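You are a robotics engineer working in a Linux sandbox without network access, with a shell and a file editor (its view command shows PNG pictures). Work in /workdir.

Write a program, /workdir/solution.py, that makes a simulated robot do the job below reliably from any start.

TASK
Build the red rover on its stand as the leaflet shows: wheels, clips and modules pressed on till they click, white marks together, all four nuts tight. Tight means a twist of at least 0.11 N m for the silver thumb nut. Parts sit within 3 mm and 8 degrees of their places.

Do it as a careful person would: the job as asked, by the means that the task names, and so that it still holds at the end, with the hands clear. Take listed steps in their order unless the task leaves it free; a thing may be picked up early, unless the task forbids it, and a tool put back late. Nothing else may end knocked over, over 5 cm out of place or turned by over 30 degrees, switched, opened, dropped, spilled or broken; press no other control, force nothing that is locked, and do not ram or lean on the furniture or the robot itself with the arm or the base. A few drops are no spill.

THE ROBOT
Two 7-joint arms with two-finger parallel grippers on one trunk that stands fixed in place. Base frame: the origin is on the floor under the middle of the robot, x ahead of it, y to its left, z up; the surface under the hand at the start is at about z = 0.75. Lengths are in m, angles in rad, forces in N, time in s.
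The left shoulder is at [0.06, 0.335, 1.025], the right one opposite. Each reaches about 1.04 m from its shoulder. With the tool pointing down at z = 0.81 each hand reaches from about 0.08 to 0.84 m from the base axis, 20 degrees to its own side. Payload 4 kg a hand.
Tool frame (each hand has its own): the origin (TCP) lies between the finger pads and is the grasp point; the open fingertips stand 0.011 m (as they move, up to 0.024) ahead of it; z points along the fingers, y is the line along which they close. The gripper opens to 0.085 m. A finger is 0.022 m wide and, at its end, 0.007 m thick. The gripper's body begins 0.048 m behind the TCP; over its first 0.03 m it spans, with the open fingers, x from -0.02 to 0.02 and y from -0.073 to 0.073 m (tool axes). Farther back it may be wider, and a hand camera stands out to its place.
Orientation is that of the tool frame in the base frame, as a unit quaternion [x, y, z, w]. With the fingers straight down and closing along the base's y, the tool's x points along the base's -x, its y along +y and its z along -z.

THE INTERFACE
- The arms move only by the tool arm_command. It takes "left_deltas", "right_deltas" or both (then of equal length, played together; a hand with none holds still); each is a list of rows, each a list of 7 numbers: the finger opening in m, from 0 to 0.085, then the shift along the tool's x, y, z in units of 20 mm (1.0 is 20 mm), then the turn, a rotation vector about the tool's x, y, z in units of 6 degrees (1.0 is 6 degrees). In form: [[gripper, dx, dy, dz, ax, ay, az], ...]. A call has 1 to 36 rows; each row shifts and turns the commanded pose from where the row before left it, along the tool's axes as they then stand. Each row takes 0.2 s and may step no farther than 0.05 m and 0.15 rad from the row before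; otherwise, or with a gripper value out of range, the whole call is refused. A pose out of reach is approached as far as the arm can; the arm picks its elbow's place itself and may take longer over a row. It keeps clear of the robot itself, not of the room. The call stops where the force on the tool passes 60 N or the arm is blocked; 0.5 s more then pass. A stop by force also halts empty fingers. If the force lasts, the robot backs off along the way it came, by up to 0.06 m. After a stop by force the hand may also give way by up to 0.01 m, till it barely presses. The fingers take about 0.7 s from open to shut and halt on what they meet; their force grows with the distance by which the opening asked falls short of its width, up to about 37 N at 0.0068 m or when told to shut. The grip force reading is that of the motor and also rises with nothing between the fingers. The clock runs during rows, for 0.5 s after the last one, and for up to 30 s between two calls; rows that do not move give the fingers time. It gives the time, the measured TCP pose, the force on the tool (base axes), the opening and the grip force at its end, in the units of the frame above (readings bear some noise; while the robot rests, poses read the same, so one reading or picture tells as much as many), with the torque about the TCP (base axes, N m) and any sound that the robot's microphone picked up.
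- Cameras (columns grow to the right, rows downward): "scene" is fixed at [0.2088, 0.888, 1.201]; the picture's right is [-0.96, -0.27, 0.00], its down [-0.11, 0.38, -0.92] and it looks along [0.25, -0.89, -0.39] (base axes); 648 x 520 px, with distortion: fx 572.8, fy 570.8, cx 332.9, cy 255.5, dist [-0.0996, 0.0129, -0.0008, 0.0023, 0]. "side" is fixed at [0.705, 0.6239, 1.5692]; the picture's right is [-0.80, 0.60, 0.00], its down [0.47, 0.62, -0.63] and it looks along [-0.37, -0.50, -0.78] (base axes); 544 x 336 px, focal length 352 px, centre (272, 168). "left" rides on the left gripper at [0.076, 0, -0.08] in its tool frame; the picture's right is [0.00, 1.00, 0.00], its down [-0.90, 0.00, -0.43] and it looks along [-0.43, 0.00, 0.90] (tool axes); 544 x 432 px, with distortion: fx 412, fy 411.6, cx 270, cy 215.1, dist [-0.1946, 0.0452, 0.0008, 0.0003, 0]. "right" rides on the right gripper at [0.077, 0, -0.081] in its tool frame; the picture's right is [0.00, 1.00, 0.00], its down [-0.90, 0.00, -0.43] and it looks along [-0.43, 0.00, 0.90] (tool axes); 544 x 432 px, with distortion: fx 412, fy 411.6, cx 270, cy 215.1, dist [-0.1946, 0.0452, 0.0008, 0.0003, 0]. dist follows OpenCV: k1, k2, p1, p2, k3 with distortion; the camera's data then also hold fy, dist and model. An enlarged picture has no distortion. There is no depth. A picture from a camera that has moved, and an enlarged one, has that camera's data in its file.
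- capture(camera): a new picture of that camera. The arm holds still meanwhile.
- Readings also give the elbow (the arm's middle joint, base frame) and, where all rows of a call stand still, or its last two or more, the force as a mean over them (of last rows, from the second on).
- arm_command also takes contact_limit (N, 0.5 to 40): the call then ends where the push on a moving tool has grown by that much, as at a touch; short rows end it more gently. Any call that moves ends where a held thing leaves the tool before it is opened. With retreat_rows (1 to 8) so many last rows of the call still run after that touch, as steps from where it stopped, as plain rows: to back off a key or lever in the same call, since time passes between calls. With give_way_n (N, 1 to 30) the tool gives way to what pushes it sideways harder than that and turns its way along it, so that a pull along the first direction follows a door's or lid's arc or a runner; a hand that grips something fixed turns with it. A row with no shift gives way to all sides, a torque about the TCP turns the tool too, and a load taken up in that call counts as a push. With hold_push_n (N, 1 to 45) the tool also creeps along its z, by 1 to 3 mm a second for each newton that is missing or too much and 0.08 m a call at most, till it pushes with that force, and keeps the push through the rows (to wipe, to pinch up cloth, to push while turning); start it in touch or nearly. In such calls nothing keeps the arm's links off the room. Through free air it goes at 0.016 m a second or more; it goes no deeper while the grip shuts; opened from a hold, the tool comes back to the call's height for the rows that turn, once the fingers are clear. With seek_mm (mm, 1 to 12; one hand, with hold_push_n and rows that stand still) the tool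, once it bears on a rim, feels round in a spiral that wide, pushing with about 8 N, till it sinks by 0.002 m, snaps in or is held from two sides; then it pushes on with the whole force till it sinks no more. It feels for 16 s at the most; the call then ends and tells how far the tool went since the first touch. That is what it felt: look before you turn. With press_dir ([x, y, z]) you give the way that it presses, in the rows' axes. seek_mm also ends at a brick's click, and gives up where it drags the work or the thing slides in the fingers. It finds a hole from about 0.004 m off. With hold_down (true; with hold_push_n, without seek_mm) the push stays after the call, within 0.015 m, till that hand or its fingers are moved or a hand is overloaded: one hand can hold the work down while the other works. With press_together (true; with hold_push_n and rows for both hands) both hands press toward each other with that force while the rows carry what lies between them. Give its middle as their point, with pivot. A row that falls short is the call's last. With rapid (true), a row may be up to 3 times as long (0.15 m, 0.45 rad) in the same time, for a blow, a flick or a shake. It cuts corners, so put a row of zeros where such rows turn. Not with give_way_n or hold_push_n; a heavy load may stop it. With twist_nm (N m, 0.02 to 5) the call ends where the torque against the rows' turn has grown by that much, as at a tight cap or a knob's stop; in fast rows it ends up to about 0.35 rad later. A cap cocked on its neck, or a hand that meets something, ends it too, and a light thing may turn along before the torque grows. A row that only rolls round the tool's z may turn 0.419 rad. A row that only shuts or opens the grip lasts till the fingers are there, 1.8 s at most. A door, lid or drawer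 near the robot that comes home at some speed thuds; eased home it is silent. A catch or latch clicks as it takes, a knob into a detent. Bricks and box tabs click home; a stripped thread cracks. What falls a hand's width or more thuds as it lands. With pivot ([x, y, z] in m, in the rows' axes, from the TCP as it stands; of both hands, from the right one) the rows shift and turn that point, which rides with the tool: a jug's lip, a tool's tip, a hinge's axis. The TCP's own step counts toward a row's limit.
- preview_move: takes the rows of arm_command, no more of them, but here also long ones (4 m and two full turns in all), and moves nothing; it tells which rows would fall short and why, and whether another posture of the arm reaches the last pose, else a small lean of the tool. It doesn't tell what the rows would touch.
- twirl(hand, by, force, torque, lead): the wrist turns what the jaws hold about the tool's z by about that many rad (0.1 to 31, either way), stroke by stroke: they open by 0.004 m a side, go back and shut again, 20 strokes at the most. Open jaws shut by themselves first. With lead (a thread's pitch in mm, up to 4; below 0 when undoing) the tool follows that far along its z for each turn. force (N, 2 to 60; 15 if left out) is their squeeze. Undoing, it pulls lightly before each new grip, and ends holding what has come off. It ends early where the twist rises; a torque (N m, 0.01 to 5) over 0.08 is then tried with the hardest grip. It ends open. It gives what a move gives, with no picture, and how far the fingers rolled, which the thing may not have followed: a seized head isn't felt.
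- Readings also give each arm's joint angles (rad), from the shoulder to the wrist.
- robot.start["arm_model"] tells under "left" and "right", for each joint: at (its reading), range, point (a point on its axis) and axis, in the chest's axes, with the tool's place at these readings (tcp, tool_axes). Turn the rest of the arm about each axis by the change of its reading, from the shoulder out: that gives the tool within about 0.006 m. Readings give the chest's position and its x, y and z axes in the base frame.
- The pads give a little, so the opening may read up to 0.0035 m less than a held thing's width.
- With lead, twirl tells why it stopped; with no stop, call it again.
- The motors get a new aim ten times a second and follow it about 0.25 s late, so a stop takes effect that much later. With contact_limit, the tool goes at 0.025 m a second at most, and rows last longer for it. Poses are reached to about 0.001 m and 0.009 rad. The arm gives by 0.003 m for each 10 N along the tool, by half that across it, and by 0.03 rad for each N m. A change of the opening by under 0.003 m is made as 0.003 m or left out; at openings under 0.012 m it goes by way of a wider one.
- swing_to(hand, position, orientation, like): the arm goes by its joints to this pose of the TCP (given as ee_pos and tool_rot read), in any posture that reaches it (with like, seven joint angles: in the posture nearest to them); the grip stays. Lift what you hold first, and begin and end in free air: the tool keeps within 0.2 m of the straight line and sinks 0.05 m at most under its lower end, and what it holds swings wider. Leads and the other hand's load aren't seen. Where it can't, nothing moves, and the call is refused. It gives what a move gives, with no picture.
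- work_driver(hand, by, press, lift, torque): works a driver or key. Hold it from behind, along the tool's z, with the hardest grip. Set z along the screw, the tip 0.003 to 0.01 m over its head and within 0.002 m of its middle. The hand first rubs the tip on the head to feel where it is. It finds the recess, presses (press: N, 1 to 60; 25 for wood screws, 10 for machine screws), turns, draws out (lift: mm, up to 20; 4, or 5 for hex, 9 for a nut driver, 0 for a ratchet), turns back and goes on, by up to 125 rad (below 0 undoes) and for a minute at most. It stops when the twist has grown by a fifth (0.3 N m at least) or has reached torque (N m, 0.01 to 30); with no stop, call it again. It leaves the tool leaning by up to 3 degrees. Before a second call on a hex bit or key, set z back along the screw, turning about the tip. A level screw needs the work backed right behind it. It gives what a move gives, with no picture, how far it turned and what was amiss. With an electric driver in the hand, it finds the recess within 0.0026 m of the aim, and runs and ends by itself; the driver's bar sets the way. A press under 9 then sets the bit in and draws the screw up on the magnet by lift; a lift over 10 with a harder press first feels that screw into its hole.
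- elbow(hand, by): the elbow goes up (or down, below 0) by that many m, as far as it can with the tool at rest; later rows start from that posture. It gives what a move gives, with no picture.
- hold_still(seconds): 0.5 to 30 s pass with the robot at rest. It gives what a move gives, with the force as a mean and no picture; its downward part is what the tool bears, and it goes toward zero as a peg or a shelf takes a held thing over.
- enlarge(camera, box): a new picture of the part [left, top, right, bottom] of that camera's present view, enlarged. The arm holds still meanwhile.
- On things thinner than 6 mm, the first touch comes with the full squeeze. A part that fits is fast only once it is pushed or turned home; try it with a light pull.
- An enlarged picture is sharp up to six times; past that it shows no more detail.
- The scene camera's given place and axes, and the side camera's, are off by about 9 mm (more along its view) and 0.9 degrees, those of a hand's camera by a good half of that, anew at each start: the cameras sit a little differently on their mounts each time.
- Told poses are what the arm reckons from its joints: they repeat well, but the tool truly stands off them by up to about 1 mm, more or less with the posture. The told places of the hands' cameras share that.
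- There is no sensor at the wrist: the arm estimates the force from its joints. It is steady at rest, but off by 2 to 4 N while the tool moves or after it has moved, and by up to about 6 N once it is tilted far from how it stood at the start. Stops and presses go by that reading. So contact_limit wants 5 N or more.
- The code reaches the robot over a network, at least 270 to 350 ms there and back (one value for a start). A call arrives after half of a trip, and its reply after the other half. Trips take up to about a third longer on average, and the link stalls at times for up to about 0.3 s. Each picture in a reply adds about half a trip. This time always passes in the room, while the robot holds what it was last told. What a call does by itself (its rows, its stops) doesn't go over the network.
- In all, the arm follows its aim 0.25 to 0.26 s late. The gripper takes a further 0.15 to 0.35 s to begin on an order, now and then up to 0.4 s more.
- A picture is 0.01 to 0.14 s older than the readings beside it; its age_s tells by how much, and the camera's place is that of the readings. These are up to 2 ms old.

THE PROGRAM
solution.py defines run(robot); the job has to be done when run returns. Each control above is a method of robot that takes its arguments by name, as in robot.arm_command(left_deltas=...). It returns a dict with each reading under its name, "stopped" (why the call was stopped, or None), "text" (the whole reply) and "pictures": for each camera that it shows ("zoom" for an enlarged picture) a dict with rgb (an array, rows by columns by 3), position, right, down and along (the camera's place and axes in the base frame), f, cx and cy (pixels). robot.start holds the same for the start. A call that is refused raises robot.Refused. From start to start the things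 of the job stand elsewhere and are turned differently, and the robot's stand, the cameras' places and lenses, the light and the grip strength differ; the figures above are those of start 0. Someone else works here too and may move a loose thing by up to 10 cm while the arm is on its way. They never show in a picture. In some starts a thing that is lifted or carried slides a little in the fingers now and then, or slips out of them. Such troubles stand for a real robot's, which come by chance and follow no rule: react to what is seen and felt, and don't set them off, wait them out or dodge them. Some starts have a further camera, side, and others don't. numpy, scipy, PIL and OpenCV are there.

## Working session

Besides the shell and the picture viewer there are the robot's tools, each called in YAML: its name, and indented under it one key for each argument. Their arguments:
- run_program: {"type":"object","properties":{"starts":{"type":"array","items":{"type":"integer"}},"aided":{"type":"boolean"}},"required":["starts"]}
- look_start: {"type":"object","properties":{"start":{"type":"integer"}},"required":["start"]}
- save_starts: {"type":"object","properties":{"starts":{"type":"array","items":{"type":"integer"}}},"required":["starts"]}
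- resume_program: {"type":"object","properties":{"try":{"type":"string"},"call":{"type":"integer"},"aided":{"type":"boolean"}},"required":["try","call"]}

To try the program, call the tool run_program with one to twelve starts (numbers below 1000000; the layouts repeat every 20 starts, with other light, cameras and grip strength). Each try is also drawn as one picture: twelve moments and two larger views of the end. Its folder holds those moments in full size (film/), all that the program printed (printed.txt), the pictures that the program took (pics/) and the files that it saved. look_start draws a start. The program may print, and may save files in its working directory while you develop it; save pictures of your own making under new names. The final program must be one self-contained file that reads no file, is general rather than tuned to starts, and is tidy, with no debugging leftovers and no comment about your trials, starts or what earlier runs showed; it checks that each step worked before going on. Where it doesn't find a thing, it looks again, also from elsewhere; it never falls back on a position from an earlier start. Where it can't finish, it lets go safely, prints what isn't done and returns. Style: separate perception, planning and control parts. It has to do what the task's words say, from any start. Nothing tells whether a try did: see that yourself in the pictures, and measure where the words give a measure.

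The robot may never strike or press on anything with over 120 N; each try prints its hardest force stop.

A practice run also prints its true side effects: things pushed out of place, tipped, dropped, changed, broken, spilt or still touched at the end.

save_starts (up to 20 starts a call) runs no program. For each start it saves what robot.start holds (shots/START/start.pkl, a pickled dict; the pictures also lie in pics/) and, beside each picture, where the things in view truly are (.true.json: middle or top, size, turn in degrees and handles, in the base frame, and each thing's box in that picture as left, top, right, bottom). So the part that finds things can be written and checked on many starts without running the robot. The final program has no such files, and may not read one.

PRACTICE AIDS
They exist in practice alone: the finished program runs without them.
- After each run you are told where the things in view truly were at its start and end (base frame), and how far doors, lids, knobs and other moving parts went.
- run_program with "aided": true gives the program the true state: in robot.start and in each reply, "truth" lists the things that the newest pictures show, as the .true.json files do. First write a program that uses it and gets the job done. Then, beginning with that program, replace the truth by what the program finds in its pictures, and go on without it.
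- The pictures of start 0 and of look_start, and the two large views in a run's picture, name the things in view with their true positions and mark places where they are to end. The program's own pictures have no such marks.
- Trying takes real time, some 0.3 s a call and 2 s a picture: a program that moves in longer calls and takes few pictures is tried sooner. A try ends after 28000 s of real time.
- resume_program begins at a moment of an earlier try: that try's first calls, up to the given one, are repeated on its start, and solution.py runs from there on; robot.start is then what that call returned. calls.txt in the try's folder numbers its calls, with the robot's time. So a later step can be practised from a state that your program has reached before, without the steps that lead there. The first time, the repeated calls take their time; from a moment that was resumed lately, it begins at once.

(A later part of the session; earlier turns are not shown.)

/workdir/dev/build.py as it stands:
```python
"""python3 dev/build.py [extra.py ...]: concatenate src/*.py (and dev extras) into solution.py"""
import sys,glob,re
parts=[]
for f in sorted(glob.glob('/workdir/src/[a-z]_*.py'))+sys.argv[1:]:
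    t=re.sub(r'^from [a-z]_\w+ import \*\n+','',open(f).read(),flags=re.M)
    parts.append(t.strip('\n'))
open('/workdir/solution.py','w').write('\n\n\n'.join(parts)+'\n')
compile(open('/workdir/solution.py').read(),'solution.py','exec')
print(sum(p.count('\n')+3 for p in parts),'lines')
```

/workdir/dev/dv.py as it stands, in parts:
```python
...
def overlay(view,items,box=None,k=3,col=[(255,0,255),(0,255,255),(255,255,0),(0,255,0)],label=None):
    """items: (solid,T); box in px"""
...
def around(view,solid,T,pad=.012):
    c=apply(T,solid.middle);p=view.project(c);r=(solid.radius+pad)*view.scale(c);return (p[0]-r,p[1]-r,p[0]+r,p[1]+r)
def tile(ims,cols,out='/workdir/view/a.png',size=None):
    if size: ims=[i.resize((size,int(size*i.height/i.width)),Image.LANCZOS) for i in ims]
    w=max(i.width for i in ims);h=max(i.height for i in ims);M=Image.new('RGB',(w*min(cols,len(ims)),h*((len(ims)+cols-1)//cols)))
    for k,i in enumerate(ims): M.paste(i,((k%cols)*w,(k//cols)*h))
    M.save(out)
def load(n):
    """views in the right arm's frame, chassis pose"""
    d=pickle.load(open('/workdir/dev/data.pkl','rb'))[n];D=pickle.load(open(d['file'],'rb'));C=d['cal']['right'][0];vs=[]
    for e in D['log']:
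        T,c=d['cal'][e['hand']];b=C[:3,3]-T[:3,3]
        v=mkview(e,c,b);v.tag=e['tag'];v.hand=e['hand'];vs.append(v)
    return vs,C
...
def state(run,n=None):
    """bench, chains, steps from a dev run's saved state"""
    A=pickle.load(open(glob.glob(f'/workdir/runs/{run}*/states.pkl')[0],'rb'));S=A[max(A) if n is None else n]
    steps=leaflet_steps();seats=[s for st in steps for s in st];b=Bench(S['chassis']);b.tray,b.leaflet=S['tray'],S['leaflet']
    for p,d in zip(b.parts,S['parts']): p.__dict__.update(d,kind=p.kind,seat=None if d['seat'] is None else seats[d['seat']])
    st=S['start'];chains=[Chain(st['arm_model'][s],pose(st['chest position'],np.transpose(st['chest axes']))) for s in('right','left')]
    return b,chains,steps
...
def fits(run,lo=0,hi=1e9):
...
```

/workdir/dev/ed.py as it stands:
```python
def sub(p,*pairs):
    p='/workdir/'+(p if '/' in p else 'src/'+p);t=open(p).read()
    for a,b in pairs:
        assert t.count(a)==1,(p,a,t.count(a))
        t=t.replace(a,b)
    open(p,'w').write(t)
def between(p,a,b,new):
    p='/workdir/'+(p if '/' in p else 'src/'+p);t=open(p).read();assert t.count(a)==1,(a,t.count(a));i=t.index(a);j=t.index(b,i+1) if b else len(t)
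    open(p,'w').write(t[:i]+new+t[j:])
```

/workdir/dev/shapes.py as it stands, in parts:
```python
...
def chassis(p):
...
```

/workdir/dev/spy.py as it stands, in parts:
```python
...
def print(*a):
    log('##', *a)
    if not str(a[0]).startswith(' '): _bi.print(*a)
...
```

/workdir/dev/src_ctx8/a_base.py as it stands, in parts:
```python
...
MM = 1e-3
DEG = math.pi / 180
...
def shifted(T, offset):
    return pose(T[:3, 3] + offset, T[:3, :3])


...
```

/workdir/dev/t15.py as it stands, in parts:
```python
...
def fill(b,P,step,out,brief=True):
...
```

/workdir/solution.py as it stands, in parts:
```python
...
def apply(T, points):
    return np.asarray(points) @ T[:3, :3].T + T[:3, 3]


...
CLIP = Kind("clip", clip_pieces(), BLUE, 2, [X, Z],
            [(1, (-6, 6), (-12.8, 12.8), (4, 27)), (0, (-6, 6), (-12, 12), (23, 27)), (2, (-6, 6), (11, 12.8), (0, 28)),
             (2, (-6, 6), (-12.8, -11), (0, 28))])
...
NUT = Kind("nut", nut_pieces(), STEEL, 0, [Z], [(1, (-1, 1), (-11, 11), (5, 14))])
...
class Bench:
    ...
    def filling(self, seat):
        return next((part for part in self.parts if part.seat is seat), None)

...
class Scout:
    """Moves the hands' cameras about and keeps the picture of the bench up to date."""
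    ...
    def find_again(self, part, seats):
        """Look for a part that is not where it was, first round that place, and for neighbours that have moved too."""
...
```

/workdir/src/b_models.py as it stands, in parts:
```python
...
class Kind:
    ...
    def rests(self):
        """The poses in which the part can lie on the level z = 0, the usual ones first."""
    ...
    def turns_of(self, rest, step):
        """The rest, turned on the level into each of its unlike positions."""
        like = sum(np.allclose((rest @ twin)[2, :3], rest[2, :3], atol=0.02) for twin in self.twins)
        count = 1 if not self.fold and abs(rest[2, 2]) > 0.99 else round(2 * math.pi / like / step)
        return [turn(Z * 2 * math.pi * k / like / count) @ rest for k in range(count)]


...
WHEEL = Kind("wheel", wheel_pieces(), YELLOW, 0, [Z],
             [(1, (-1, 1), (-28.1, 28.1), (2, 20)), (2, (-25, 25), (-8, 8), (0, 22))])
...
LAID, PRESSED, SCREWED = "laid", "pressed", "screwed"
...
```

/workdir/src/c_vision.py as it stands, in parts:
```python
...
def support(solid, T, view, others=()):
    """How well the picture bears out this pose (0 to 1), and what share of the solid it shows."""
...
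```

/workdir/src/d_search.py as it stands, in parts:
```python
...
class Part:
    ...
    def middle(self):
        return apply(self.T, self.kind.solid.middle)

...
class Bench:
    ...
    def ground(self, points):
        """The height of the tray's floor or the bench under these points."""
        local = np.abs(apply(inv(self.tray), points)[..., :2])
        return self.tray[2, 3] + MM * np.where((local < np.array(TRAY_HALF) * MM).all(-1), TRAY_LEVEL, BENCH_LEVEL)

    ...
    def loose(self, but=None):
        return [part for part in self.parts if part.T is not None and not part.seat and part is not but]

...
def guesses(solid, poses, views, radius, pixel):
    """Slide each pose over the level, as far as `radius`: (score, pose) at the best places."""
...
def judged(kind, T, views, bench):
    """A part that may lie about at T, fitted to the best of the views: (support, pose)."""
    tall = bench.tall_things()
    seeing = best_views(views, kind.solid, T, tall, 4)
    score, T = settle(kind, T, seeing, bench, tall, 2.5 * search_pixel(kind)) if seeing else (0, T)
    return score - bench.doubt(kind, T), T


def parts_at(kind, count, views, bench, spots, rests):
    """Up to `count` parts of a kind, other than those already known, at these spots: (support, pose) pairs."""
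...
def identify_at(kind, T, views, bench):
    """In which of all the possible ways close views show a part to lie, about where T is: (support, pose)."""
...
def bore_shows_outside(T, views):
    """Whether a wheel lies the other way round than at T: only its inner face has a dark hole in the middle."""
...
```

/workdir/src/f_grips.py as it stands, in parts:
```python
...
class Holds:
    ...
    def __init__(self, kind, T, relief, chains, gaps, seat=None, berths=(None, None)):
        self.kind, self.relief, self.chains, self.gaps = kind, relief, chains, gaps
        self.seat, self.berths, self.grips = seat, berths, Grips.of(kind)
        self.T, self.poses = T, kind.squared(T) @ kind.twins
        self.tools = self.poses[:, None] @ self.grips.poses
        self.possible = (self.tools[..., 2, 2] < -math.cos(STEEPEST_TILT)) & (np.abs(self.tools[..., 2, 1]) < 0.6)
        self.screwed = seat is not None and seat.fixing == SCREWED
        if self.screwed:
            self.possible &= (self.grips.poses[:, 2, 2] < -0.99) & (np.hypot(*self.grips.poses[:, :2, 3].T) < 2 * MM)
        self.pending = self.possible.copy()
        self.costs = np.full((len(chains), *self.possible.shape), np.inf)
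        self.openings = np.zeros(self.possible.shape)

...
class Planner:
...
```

```bash
cd /workdir/dev && export OMP_NUM_THREADS=1 && cat > t45.py <<'EOF'
from dv import *
from t15 import fill
b,ch,steps=state('024_start32',283)
views=[v for tag,n,v,_ in fits('024_start32',277,283) if tag=='pic']
p=min((p for p in b.loose() if p.kind is WHEEL),key=lambda p:np.linalg.norm(p.middle[:2]-[.518,-.213]));T=p.T;p.T=None
t=time.time();s,T2=identify_at(WHEEL,T,views,b);print(s,T2[2],time.time()-t)
p.T=T2
o=[q for q in b.loose() if q.kind is WHEEL and q is not p][0]
print('other',bore_shows_outside(o.T,views),bore_shows_outside(o.T@WHEEL.flip,views))
out=[];fill(b,Planner(b,ch),steps[2],out,False);print(out)
EOF
python3 t45.py; cat /tmp/t15a.txt /tmp/t15b.txt
```

```text
0.7264473247164508 [ 0.    -0.    -1.     0.777] 4.877338409423828
other False False
['wheel L 1.7 w56 45v>45^', 'wheel* R 6.3 w56 45v>45^ (12s)', 'wheel R 0.6 w56 15^>15^', 'NOHOLD wheel']
21 53s motor R 4.8 w65 45v>45^ | clip* R 7.2 w26 45v>45^ | clip* L 6.9 w26 30v>60^
10 84s motor R 4.9 w65 30^>60v | motor* R 7.2 w65 30v>60^ | clip* L 6.6 w26 45^>45v | clip* L 8.1 w26 30v>60^ | nut* L 5.2 w22 15v>15v | nut* L 4.8 w22 15v>15v | beaco* R 8.2 w34 15^>0 (28s)
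```

```bash
cd /workdir/dev && export OMP_NUM_THREADS=1 && python3 - <<'EOF'
from ed import *
sub('f_grips.py',("""        self.screwed = seat is not None and seat.fixing == SCREWED
""","""        self.screwed = seat is not None and seat.fixing == SCREWED
        if seat is not None and seat.sideways:
            self.possible &= self.grips.poses[:, 2, 2] < -0.6
"""))
EOF
python3 build.py; python3 t45.py; cat /tmp/t15a.txt /tmp/t15b.txt; ps aux --sort=-%cpu | head -5
```

```text
2599 lines
0.7264473247164508 [ 0.    -0.    -1.     0.777] 4.725200176239014
other False False
['wheel L 1.7 w56 45v>45^', 'wheel* R 7.6 w56 45v>45^ (13s)', 'wheel R 1.7 w56 45^>45^']
21 53s motor R 4.8 w65 45v>45^ | clip* R 7.2 w26 45v>45^ | clip* L 6.9 w26 30v>60^
10 84s motor R 4.9 w65 30^>60v | motor* R 7.2 w65 30v>60^ | clip* L 6.6 w26 45^>45v | clip* L 8.1 w26 30v>60^ | nut* L 5.2 w22 15v>15v | nut* L 4.8 w22 15v>15v | beaco* R 8.2 w34 15^>0 (28s)
11 67s motor L 5.6 w65 45v>45^ | motor* R 7.5 w65 0>0 (14s) | clip* R 6.6 w26 30v>60^ | clip* L 7.9 w26 0>0 | sonar R 4.6 w44 45v>45^
USER       PID %CPU %MEM    VSZ   RSS TTY      STAT START   TIME COMMAND
root        51  0.7  0.0      0     0 ?        S    Dec30   8:38 [kswapd0]
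```

```bash
sleep 560; cat /tmp/t15a.txt /tmp/t15b.txt
```

```text
21 53s motor R 4.8 w65 45v>45^ | clip* R 7.2 w26 45v>45^ | clip* L 6.9 w26 30v>60^
22 62s motor* L 6.3 w65 60^>30v | clip R 5.1 w26 60^>30v | clip* R 3.9 w26 1>0 (12s) | clip* R 6.8 w26 45^>45v | nut* R 4.9 w22 17^>15^ | beaco L 4.6 w20 30^>60v
23 43s motor L 4.9 w65 30^>60v | motor* R 7.4 w22 0>0 | clip* L 7.1 w26 45v>45^ | beaco* R 5.5 w34 15v>0 | sonar* L 6.2 w44 31v>60^
4 58s motor* L 7.4 w22 0>0 (12s) | clip* L 12.1 w28 30v>60^ (12s) | clip L 4.6 w12 45v>45^ | nut* L 5.1 w22 14v>15v | sonar* L 6.7 w44 30v>60^
5 75s motor* R 7.5 w22 0>0 | clip* R 7.1 w26 30v>60^ (22s) | clip* L 9.0 w28 0>0 (9s) | clip L 4.7 w26 60^>30v | nut* L 5.1 w22 15^>15^ | nut* L 5.1 w22 15^>15^
6 88s motor L 4.6 w65 45^>45v | motor* R 7.5 w22 0>0 | clip* R 9.6 w26 31v>60^ (27s) | clip* L 11.8 w28 30v>60^ | contr* R 3.9 w44 0>0 | nut* L 6.3 w22 15v>15v | beaco* R 8.4 w20 0>0 (10s) | sonar* R 5.5 w44 45v>45^
7 90s motor R 5.6 w65 30v>60^ | motor* R 7.5 w22 0>0 | clip* L 11.8 w28 30v>60^ (39s) | clip* R 5.4 w28 0>0 (17s) | clip* R 6.9 w26 45^>45v
8 77s motor L 4.6 w65 45^>45v | motor* R 7.6 w22 15v>15v (15s) | clip* R 7.2 w26 30v>60^ | clip* R 5.2 w26 0>0 (17s) | clip* R 6.7 w26 30v>60^ | sonar* R 3.5 w44 15^>15^ | nut* L 5.5 w22 8v>15^ | sonar* R 6.4 w44 15^>15^
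9 38s motor R 5.1 w65 30v>60^ | motor R 7.1 w65 30v>60^ | sonar* R 9.4 w29 0>0 (9s)
peak 214.888
10 84s motor R 4.9 w65 30^>60v | motor* R 7.2 w65 30v>60^ | clip* L 6.6 w26 45^>45v | clip* L 8.1 w26 30v>60^ | nut* L 5.2 w22 15v>15v | nut* L 4.8 w22 15v>15v | beaco* R 8.2 w34 15^>0 (28s)
11 67s motor L 5.6 w65 45v>45^ | motor* R 7.5 w65 0>0 (14s) | clip* R 6.6 w26 30v>60^ | clip* L 7.9 w26 0>0 | sonar R 4.6 w44 45v>45^
12 88s motor* R 7.5 w65 0>0 | clip* R 8.0 w26 30v>60^ (39s) | clip* R 10.8 w28 30v>60^ (9s) | clip R 4.7 w12 45v>45^ | sonar* R 5.0 w44 45v>45^
13 70s motor R 4.7 w65 30^>60v | motor* R 7.5 w22 0>0 (18s) | clip* L 6.4 w26 45^>45v | clip* R 4.4 w26 0>0 (13s) | clip L 6.1 w26 60^>30v | nut* R 6.3 w22 13^>15v | sonar* R 6.0 w44 45v>45^
14 57s motor R 4.5 w65 30v>60^ | motor L 6.8 w65 60^>30v | clip* R 7.4 w26 45^>45v (12s) | clip* R 4.3 w26 1>0 (10s) | clip* R 6.7 w26 30v>60^ | nut* L 5.2 w22 3>0
15 44s motor L 5.0 w65 32v>60^ | motor* L 5.9 w65 45^>45v | clip* R 7.3 w26 30v>60^ | nut* L 4.8 w22 3>0 | nut* L 4.6 w22 0>0 | sonar* R 5.9 w44 45v>45^
16 41s motor R 4.7 w65 45^>45v | clip* R 6.4 w26 30v>60^ | clip* R 11.9 w28 30v>60^ | beaco R 5.0 w20 45v>45^ | sonar* R 6.3 w44 30v>60^
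17 60s motor* R 7.5 w65 0>0 (10s) | clip* L 6.9 w26 30v>60^ | clip* R 4.0 w26 0>0 (13s) | clip L 6.0 w26 60^>30v | beaco R 5.3 w20 30v>60^
18 50s motor R 6.1 w65 45^>45v | motor* R 7.4 w22 0>0 | clip* L 7.2 w26 45v>45^ | beaco* R 5.2 w20 15^>15^ | nut* L 4.6 w22 0>0 | sonar* L 7.9 w44 15v>15v
19 60s motor L 6.2 w65 60^>30v | motor* L 5.7 w65 30v>60^ | clip* L 4.5 w28 2>0 (12s) | clip* L 11.7 w28 30v>60^ (11s)
peak 218.212
```

```bash
cd /workdir/dev && export OMP_NUM_THREADS=1 && grep -n "===\|##\|find\|sight" ../runs/024_start43/log.txt | cut -c1-170 | sed -n '/DROP nut/,$p' | head -20; grep -n "===\|##\|find\|sight" ../runs/024_start39/log.txt | cut -c1-170 | sed -n '/DROP clip/,$p' | head -30; python3 -m pyflakes ../solution.py 2>/dev/null | head
```

```text
197:## DROP clip end [444.6  16.  850.5]
201:## Trying again: the clip has left the fingers.
211:=== clip seat [-36. -46.   0.] R cost 1.4 w26 open[37.6 33.6] 0>0 from [445.1  15.4 779.9] to [444.8  15.4 780.1] (0s)
214:   sight clip 0.68 [  2.2  -0.   -0.6  12.5 -47.6  11.5]
229:=== clip STAGE R cost 8.3 w26 open[37.6 33.6] 28v>60^ from [527.3 193.8 758.5] to [ 674.4 -360.3  749.8] (8s)
232:   sight clip 0.70 [-0.4  0.6  2.4 36.6 -2.  -3. ]
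248:=== clip seat [-36.  46.   0.] R cost 0.8 w26 open[37.6 33.6] 0>0 from [ 674.2 -360.   750.5] to [444.9 -76.6 780.1] (0s)
252:   sight clip 0.64 [-1.1 -0.6 -0.7 -5.1  0.8  3.3]
293:## Trying again: the clip did not click.
294:=== clip seat [-36.  46.   0.] R cost 1.4 w26 open[37.6 33.6] 1>0 from [444.4 -76.  781.6] to [444.9 -76.6 780.1] (0s)
298:   sight clip 0.54 [ -4.8  -0.1   0.6   3.  -68.9   8.5]
299:=== clip seat [-36.  46.   0.] L cost 1.5 w26 open[37.6 33.6] 5>0 from [439.6 -76.1 782.2] to [444.9 -76.6 780.1] (0s)
304:   sight clip 0.58 [  0.4   0.4  -0.    3.6 -31.    2.3]
312:## DROP clip end [444.8 -76.2 850.3]
316:## Trying again: the clip has left the fingers.
325:   find clip  near  | 0.24 [ 422.1 -230.7  768.7] up[ 0. -0.  1.] 3s
326:   find clip any near  | 0.18 [444.3  18.1 821.8] up[-0.  -0.1  1. ] 4s
327:   find clip any near ROVER | 0.36 [435.6 -75.5 818.1] up[ 0.  0. -1.] 15s
354:   find clip    | 0.32 [ 426.3 -242.9  768.7] up[ 0. -0.  1.] 3s
355:   find clip any   | 0.27 [ 447.1 -219.6  768.8] up[ 0. -0. -1.] 5s
356:   find clip any near ROVER | 0.34 [433.5 -78.1 818. ] up[ 0.2  0.  -1. ] 17s
357:=== clip STAGE L cost 10.8 w12 open[24. 20.] 46^>45v from [435.2 -75.3 832.1] to [403.1 455.3 762.6] (8s)
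360:   sight clip 0.48 [ -0.1   0.2   0.   -5.2 -16.9  16.3]
378:=== clip seat [-36.  46.   0.] L cost 4.4 w12 open[24. 20.] 45v>45^ from [404.2 454.1 763.3] to [444.9 -76.6 780.1] (0s)
382:   sight clip 0.24 [  0.6  -0.4  -0.6  -3.6   7.1 -19.4]
383:## Trying again: the clip is not where it was.
391:   find clip  near  | 0.49 [405.2 489.9 763.7] up[0. 0. 1.] 1s
392:=== clip seat [-36.  46.   0.] L cost 1.0 w26 open[37.6 33.6] 0>0 from [405.2 489.9 749.7] to [444.9 -76.6 780.1] (0s)
395:   sight clip 0.44 [ 0.8 -0.9  0.1  0.  -0.  18.6]
403:## Trying again: the clip could not be gripped.
```

```bash
cd /workdir/dev && export OMP_NUM_THREADS=1 && sed -n 384,392p ../runs/024_start39/log.txt | cut -c1-100; grep -n "##\|find\|=== nut" ../runs/024_start43/log.txt | cut -c1-170 | tail -32 | head -16; python3 - <<'EOF'
from dv import *
for r in('024_start39','024_start43'): print(sorted(pickle.load(open(f'/workdir/runs/{r}/states.pkl','rb'))))
EOF
```

```text
352 swing L t970 p[ 354.5  482.  1020.3] F[-1.   0.1 -1. ] w85.1 g0   
354 captu L pic71   
355 swing L t977 p[ 404.8  520.6 1020. ] F[-0.2  1.1 -1.7] w85.1 g0   
357 captu L pic72   
358 swing L t984 p[ 456.4  468.5 1020. ] F[ 0.5  1.8 -2.7] w85.1 g0   
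360 captu L pic73   
   inspect clip 0.00 [0. 0. 0. 0. 0. 0.]
   find clip  near  | 0.49 [405.2 489.9 763.7] up[0. 0. 1.] 1s
=== clip seat [-36.  46.   0.] L cost 1.0 w26 open[37.6 33.6] 0>0 from [405.2 489.9 749.7] to [444.9
978:   find nut  near  | 0.26 [ 354.1 -247.9  761.1] up[ 0.1 -0.1  1. ] 1s
979:   find nut any near  | 0.35 [ 356.6 -264.6  763.9] up[-0.4  0.9 -0. ] 5s
1006:   find nut    | 0.24 [472.1 330.5 761.9] up[0. 0. 1.] 4s
1007:   find nut any   | 0.39 [ 251.3 -418.5  759. ] up[ 0.7 -0.3  0.7] 49s
1008:   find nut any near ROVER | 0.30 [549.9  19.7 850.2] up[ 0.2 -0.1 -1. ] 57s
1011:=== nut STAGE R cost 8.2 w22 open[34. 30.] 15v>15v from [ 256.3 -418.3  754.1] to [ 470.5 -525.5  754.1] (6s)
1016:## Trying again: the nut is not where it was.
1024:   find nut  near  | 0.23 [ 353.2 -275.6  764.4] up[0.3 0.  0.9] 2s
1025:   find nut any near  | 0.30 [ 350.9 -274.8  769.4] up[-0.3  1.  -0. ] 5s
1051:   find nut    | 0.32 [ 256.9 -116.8  756.9] up[0. 0. 1.] 3s
1052:   find nut any   | 0.50 [ 251.9 -116.6  759. ] up[ 0.7 -0.3  0.7] 45s
1055:=== nut STAGE L cost 5.9 w22 open[34. 30.] 15^>30v from [ 256.9 -116.3  754.1] to [405.5 179.7 754.9] (1s)
1059:## Trying again: the nut is not where it was.
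1067:   find nut  near  | 0.26 [ 355.9 -248.6  763.6] up[0.3 0.1 1. ] 1s
1068:   find nut any near  | 0.31 [ 351.6 -249.8  767.4] up[-0.4  0.9 -0. ] 6s
1095:   find nut    | 0.28 [473.1 320.5 761.9] up[-0. -0.  1.] 3s
[66, 85, 112, 133, 149, 172, 196, 211, 227, 264, 268, 331, 347, 360, 379, 398, 417, 436, 455, 474, 493]
[66, 89, 112, 135, 157, 186, 220, 256, 273, 306, 329, 367, 390, 413, 436, 459, 488, 528, 553, 565, 585, 605, 618, 647, 667, 727, 777, 827, 877, 927, 977, 1029, 1079]
```

```bash
cd /workdir/dev && export OMP_NUM_THREADS=1 && cat > t46.py <<'EOF'
from dv import *
import solution
def mock(run,n,lo,hi,kind,near):
    b,ch,steps=state(run,n)
    views=[v for tag,k,v,_ in fits(run,lo,hi) if tag=='pic']
    S=Scout.__new__(Scout);S.bench=b;S.centre=b.chassis[:3,3];S.arms=[]
    S.look_round=lambda p,d,s,y:(print('  look',p*1e3,d),list(views))[1]
    ps=[p for p in b.parts if p.kind is kind and not p.seat]
    p=ps[0] if len(ps)==1 else min(ps,key=lambda p:np.linalg.norm(p.middle[:2]-near))
    p.T=None;p.last_seen=np.r_[near,.76]
    f=solution.identify_at
    def ia(*a):
        t=time.time();r=f(*a);print('  identify %.2f'%r[0],r[1] is not None and (apply(r[1],kind.solid.middle)*1e3,r[1][2,:3]),time.time()-t);return r
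    solution.identify_at=ia
    S.find_again(p,[s for st in steps for s in st if s.kind is kind and not b.filling(s)]);solution.identify_at=f
    print(run,p.T is not None and (p.middle*1e3,p.T[2,:3]))
mock('024_start39',360,352,360,CLIP,[.404,.454])
mock('024_start43',727,668,680,NUT,[.3,-.3])
EOF
python3 t46.py; grep -n "##\|find\|=== nut" ../runs/024_start43/log.txt | cut -c1-170 | sed -n '/=== nut/,$p' | head -24
```

```text
  look [404.    454.    749.782] 0.38
  look [405.223 489.686 762.58 ] 0.21989572818471342
  identify 0.68 (array([405.22 , 489.717, 762.58 ]), array([ 0., -1.,  0.])) 2.6364641189575195
024_start39 (array([405.22 , 489.717, 762.58 ]), array([ 0., -1.,  0.]))
  look [ 300.    -300.     749.856] 0.38
  look [475.017 357.783 761.886] 0.2130384048104053
  identify 0.41 (array([474.993, 357.797, 761.886]), array([0., 0., 1.])) 0.9822587966918945
024_start43 (array([474.993, 357.797, 761.886]), array([0., 0., 1.]))
690:=== nut seat [-86. -48.  46.] L cost 1.0 w22 open[34. 31.] 0>0 from [530.4 370.8 754.9] to [547.2  18.2 826.3] (0s)
716:=== nut seat [-86.  48.  46.] L cost 1.8 w22 open[34. 31.] 0>0 from [442.3 247.7 754.9] to [547.6 -77.8 826.3] (0s)
744:=== nut seat [ 86. -48.  46.] L cost 1.0 w22 open[34. 31.] 0>0 from [458.3 347.5 754.9] to [375.2  17.5 826.3] (0s)
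749:## Trying again: the nut is not where it was.
758:   find nut  near  | 0.45 [461.1 347.8 761.9] up[ 0. -0.  1.] 1s
761:=== nut seat [ 86. -48.  46.] L cost 0.9 w22 open[34. 31.] 0>0 from [461.1 347.8 754.9] to [375.2  17.5 826.3] (0s)
800:=== nut seat [86. 48. 46.] L cost 0.9 w22 open[34. 31.] 0>0 from [483.2 297.2 754.9] to [375.6 -78.5 826.2] (0s)
812:## Trying again: the nut could not be gripped.
821:   find nut  near  | 0.46 [475.1 358.6 761.9] up[0. 0. 1.] 1s
824:=== nut seat [86. 48. 46.] L cost 0.9 w22 open[34. 31.] 0>0 from [475.1 358.6 754.9] to [375.6 -78.5 826.2] (0s)
836:## Trying again: the nut has left the fingers.
845:   find nut  near  | 0.28 [463.9 328.1 761.9] up[ 0. -0.  1.] 3s
846:   find nut any near  | 0.30 [473.2 329.8 761.9] up[-0.  0. -1.] 12s
874:   find nut    | 0.29 [ 268.9 -118.1  756.9] up[ 0. -0.  1.] 4s
875:   find nut any   | 0.53 [ 251.5 -135.6  759. ] up[ 0.7 -0.3  0.7] 61s
878:=== nut STAGE L cost 5.9 w22 open[34. 30.] 15^>30v from [ 256.5 -135.3  754.1] to [405.5 179.7 754.9] (2s)
882:## Trying again: the nut is not where it was.
890:   find nut  near  | 0.27 [ 354.6 -247.8  760.7] up[ 0.1 -0.1  1. ] 2s
891:   find nut any near  | 0.30 [ 356.7 -268.6  762.9] up[-0.4  0.9 -0.1] 5s
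918:   find nut    | 0.27 [462.6 327.9 761.9] up[-0. -0.  1.] 5s
919:   find nut any   | 0.40 [250.6 430.8 759. ] up[ 0.7 -0.3  0.7] 50s
922:=== nut STAGE L cost 8.2 w22 open[34. 30.] 15v>15v from [255.6 430.9 754.1] to [463.6 474.9 754.1] (7s)
926:## Trying again: the nut is not where it was.
934:   find nut  near  | 0.20 [264.2 322.6 756.9] up[-0.  0.  1.] 1s
```

```bash
cd /workdir/dev && export OMP_NUM_THREADS=1 && sed -n 830,844p ../runs/024_start43/log.txt | cut -c1-100; sed -i 's/^mock(.024_start39.*//; s/^mock(.024_start43.*/mock("024_start43",727,677,690,NUT,[.475,.358])/' t46.py; python3 t46.py
```

```text
673 arm_c L x2 op34 d[-0.4 -0.8 49.2] t1554 p[473.3 358.1 786.8] F[0.1 1.1 1. ] w33.9 g0 {'contact_l
      err [-0.6  0.4  0.6 -1.6 -1.2  0.5]
674 arm_c L x1 op0 d[0. 0. 0.] t1556 p[473.4 358.1 787.1] F[0.2 1.3 0.5] w21.7 g40   
675 arm_c L x1 op0 d[  0.   -0.1 -30. ] t1557 p[473.9 357.7 816.8] F[-0.5  1.1 -1.2] w21.7 g40   
676 swing L t1559 p[474.3 334.  821.8] F[-1.   1.  -0.4] w0.0 g31  stopped: the held thing left the 
678 arm_c L x2 op0 d[  0.1  -0.1 -40. ] t1562 p[474.  334.4 861.9] F[-1.3  0.4 -1.2] w0.0 g30   
## Trying again: the nut has left the fingers.
679 arm_c L x1 op85 d[0. 0. 0.] t1564 p[474.  334.4 861.4] F[-1.4  0.3 -1.2] w85.1 g0   
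680 swing L t1577 p[ 429.2  360.7 1025.1] F[-0.3  1.7 -0.4] w85.1 g0   
682 captu L pic114   
683 swing L t1583 p[ 474.3  386.5 1024.8] F[-2.8  0.2  0.1] w85.1 g0   
685 captu L pic115   
686 swing L t1590 p[ 526.6  334.6 1025.1] F[-1.9  2.8 -0.4] w85.1 g0   
688 captu L pic116   
   inspect nut 0.00 [0. 0. 0. 0. 0. 0.]
  look [475.    358.    754.856] 0.38
  look [473.181 329.81  761.87 ] 0.2130384048104053
  identify 0.31 (array([472.58 , 329.732, 761.871]), array([-0., -0., -1.])) 1.5652167797088623
  look [343.857 391.063 767.792] 0.2130384048104053
  identify 0.27 (array([343.73 , 391.035, 767.656]), array([-0.373,  0.928, -0.026])) 3.5605413913726807
  look [586.871 377.758 761.871] 0.2130384048104053
  identify 0.28 (array([589.419, 384.871, 765.477]), array([-0.389,  0.918,  0.076])) 3.5976297855377197
  look [429.835  58.788 764.008] 0.2130384048104053
  identify 0.41 (array([431.025,  59.483, 764.008]), array([ 0.656, -0.272,  0.704])) 1.4518816471099854
024_start43 (array([431.025,  59.483, 764.008]), array([ 0.656, -0.272,  0.704]))
```

```bash
cd /workdir/dev && export OMP_NUM_THREADS=1 && cat t41.py | head -20; python3 t41.py 024_start43 0.473,0.330,0.762 0.03 682 685 688; python3 -c "
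from dv import *
for r in NUT.rests: print(r[2])"
```

```text
from dv import *
run=sys.argv[1];p=np.array(eval(sys.argv[2]))*MM;r=float(sys.argv[3])*MM;ims=[]
F={f[1]:f[2] for f in fits(run,min(map(int,sys.argv[4:])),max(map(int,sys.argv[4:]))) if f[0]=='pic'}
for n in map(int,sys.argv[4:]):
    v=F[n];c=v.project(p);k=r*v.scale(p)
    ims.append(overlay(v,[],(c[0]-k,c[1]-k,c[0]+k,c[1]+k),420/2/k,label=str(n)))
tile(ims,4)
[0. 0. 1. 0.]
[ 0.     0.    -1.     0.014]
[ 0.656 -0.272  0.704  0.004]
[-0.383  0.924  0.     0.011]Traceback (most recent call last):
  File "/workdir/dev/t41.py", line 6, in <module>
    ims.append(overlay(v,[],(c[0]-k,c[1]-k,c[0]+k,c[1]+k),420/2/k,label=str(n)))
               ~~~~~~~^^^^^^^^^^^^^^^^^^^^^^^^^^^^^^^^^^^^^^^^^^^^^^^^^^^^^^^^^
  File "/workdir/dev/dv.py", line 11, in overlay
    im=im.crop(box);im=im.resize((int(im.width*k),int(im.height*k)),Image.BICUBIC);d=ImageDraw.Draw(im)
                       ~~~~~~~~~^^^^^^^^^^^^^^^^^^^^^^^^^^^^^^^^^^^^^^^^^^^^^^^^^^
    im = self.im.resize(size, resample, box)
ValueError: height and width must be > 0
```

View /workdir/view/a.png

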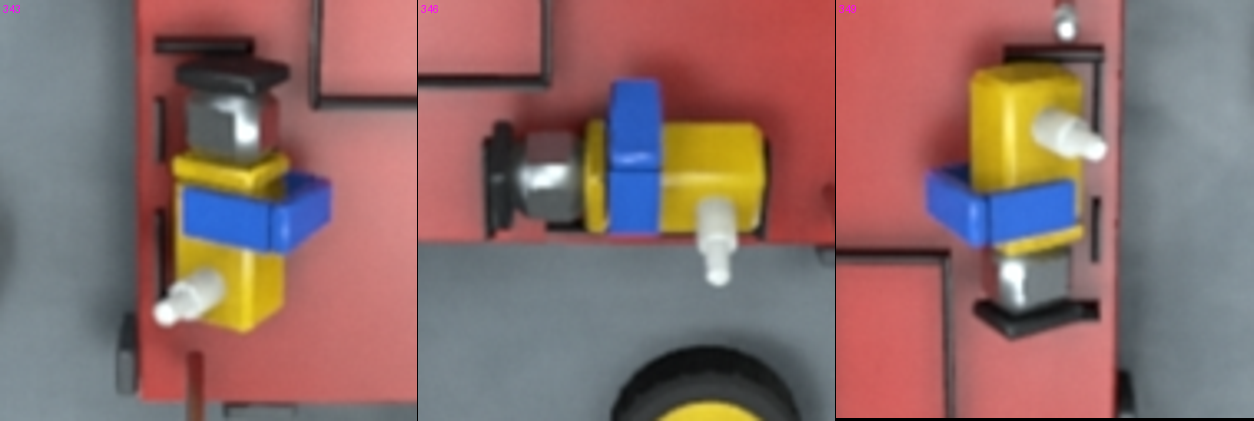

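```bash
cd /workdir/dev && export OMP_NUM_THREADS=1 && python3 t41.py 024_start43 473,330,762 30 682 685 688
```

```text
(no output)
```

View /workdir/view/a.png

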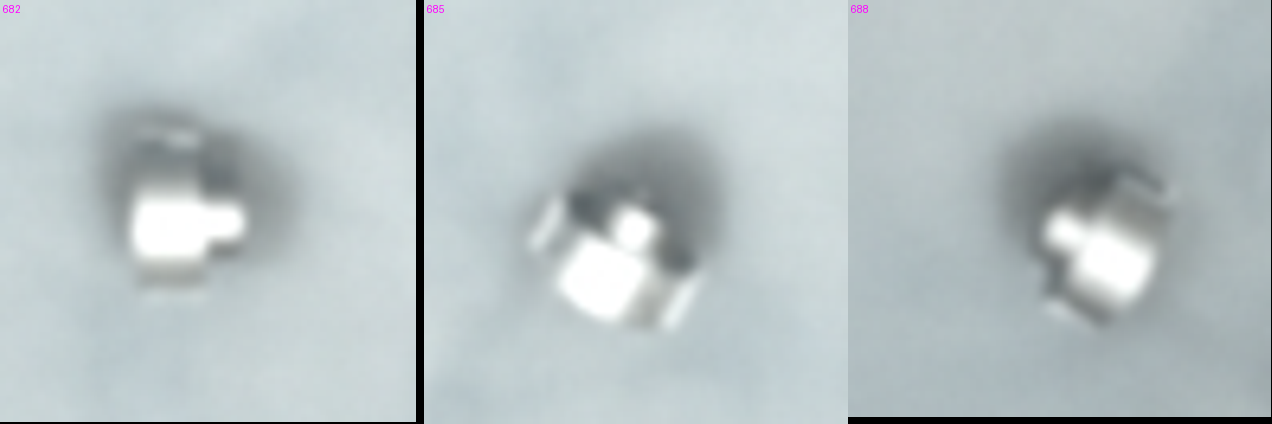

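```bash
cd /workdir/dev && export OMP_NUM_THREADS=1 && cat > t47.py <<'EOF'
from dv import *
b,ch,steps=state('024_start43',727)
views=[v for tag,k,v,_ in fits('024_start43',677,690) if tag=='pic']
for p in b.parts:
    if p.kind is NUT and not p.seat: p.T=None
spot=np.array([.473,.330,0]);spot[2]=b.ground(spot);ims=[]
for rest in NUT.rests:
    for s,T in parts_at(NUT,1,views,b,[(spot,.015)],[rest]):
        print('%.2f'%s,apply(T,NUT.solid.middle)*1e3,T[:3,2],[round(support(NUT.solid,T,v)[0],2) for v in views])
        ims+=[overlay(v,[(NUT.solid,T)],around(v,NUT.solid,T,.008),6) for v in views]
tile(ims,6,size=220)
EOF
python3 t47.py
```

```text
0.28 [463.739 328.471 761.883] [0. 0. 1.] [0.35, 0.24, 0.25]
0.30 [473.198 329.903 761.872] [ 0.  0. -1.] [0.28, 0.35, 0.28]
0.32 [471.158 330.216 763.991] [ 0.701 -0.111  0.704] [0.36, 0.35, 0.24]
0.30 [472.111 327.368 765.779] [ 0.758 -0.652  0.   ] [0.25, 0.29, 0.36]
```

View /workdir/view/a.png

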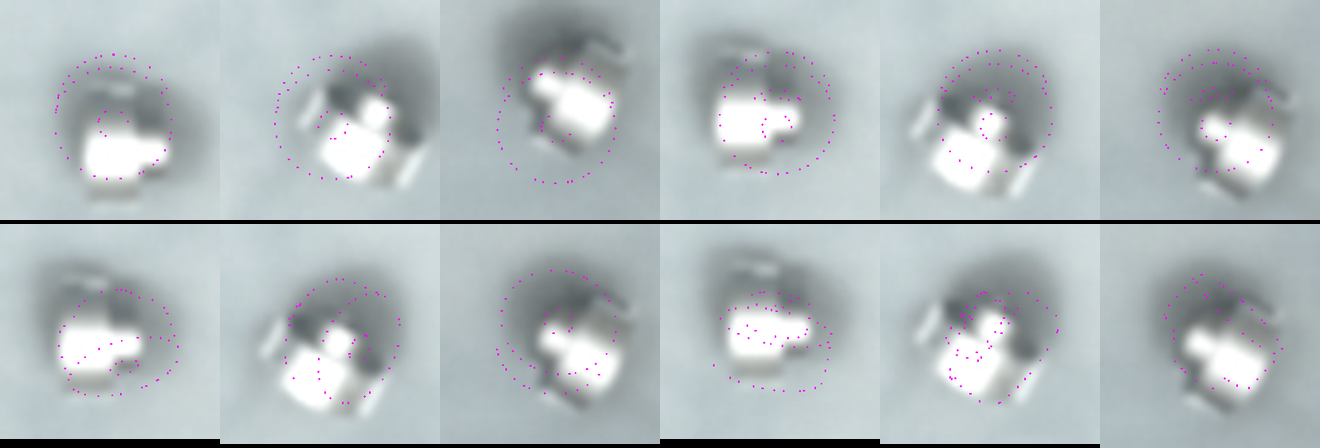

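```bash
cd /workdir/dev && export OMP_NUM_THREADS=1 && cat > t48.py <<'EOF'
from dv import *
b,ch,steps=state('024_start43',727)
views=[v for tag,k,v,_ in fits('024_start43',677,690) if tag=='pic']
for p in b.parts:
    if p.kind is NUT and not p.seat: p.T=None
spot=np.array([.473,.330,0]);spot[2]=b.ground(spot);ims=[]
R=[]
poses=[shifted(T,spot) for T in NUT.turns_of(NUT.rests[3],15*DEG)]
G=sorted(guesses(NUT.solid,poses,views,.015,1.2*MM),key=lambda g:-g[0])
for i,(g,T) in enumerate(G):
    s,T2=judged(NUT,T,views,b);R.append((s,i,g,T2))
R.sort(key=lambda r:-r[0])
for s,i,g,T in R[:6]:
    print('%.2f rank %d guess %.2f'%(s,i,g),apply(T,NUT.solid.middle)*1e3,T[:3,2],[round(support(NUT.solid,T,v)[0],2) for v in views])
    ims+=[overlay(v,[(NUT.solid,T)],around(v,NUT.solid,T,.008),6) for v in views]
print(len(G),G[0][0])
tile(ims,6,size=220)
EOF
python3 t48.py
```

```text
0.40 rank 20 guess 0.28 [471.461 326.796 765.766] [-0.435 -0.9   -0.   ] [0.39, 0.4, 0.42]
0.40 rank 29 guess 0.25 [469.319 327.494 765.762] [-0.546 -0.838  0.   ] [0.44, 0.39, 0.38]
0.35 rank 31 guess 0.25 [468.403 326.032 765.754] [0.103 0.995 0.   ] [0.29, 0.34, 0.41]
0.33 rank 39 guess 0.23 [477.199 335.487 765.76 ] [-0.768 -0.64   0.   ] [0.23, 0.44, 0.33]
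0.33 rank 45 guess 0.22 [475.187 334.621 765.754] [-0.501 -0.866  0.   ] [0.31, 0.35, 0.32]
0.32 rank 35 guess 0.24 [466.51  330.384 765.776] [-0.737 -0.676  0.   ] [0.31, 0.38, 0.28]
61 0.34836235498609297
```

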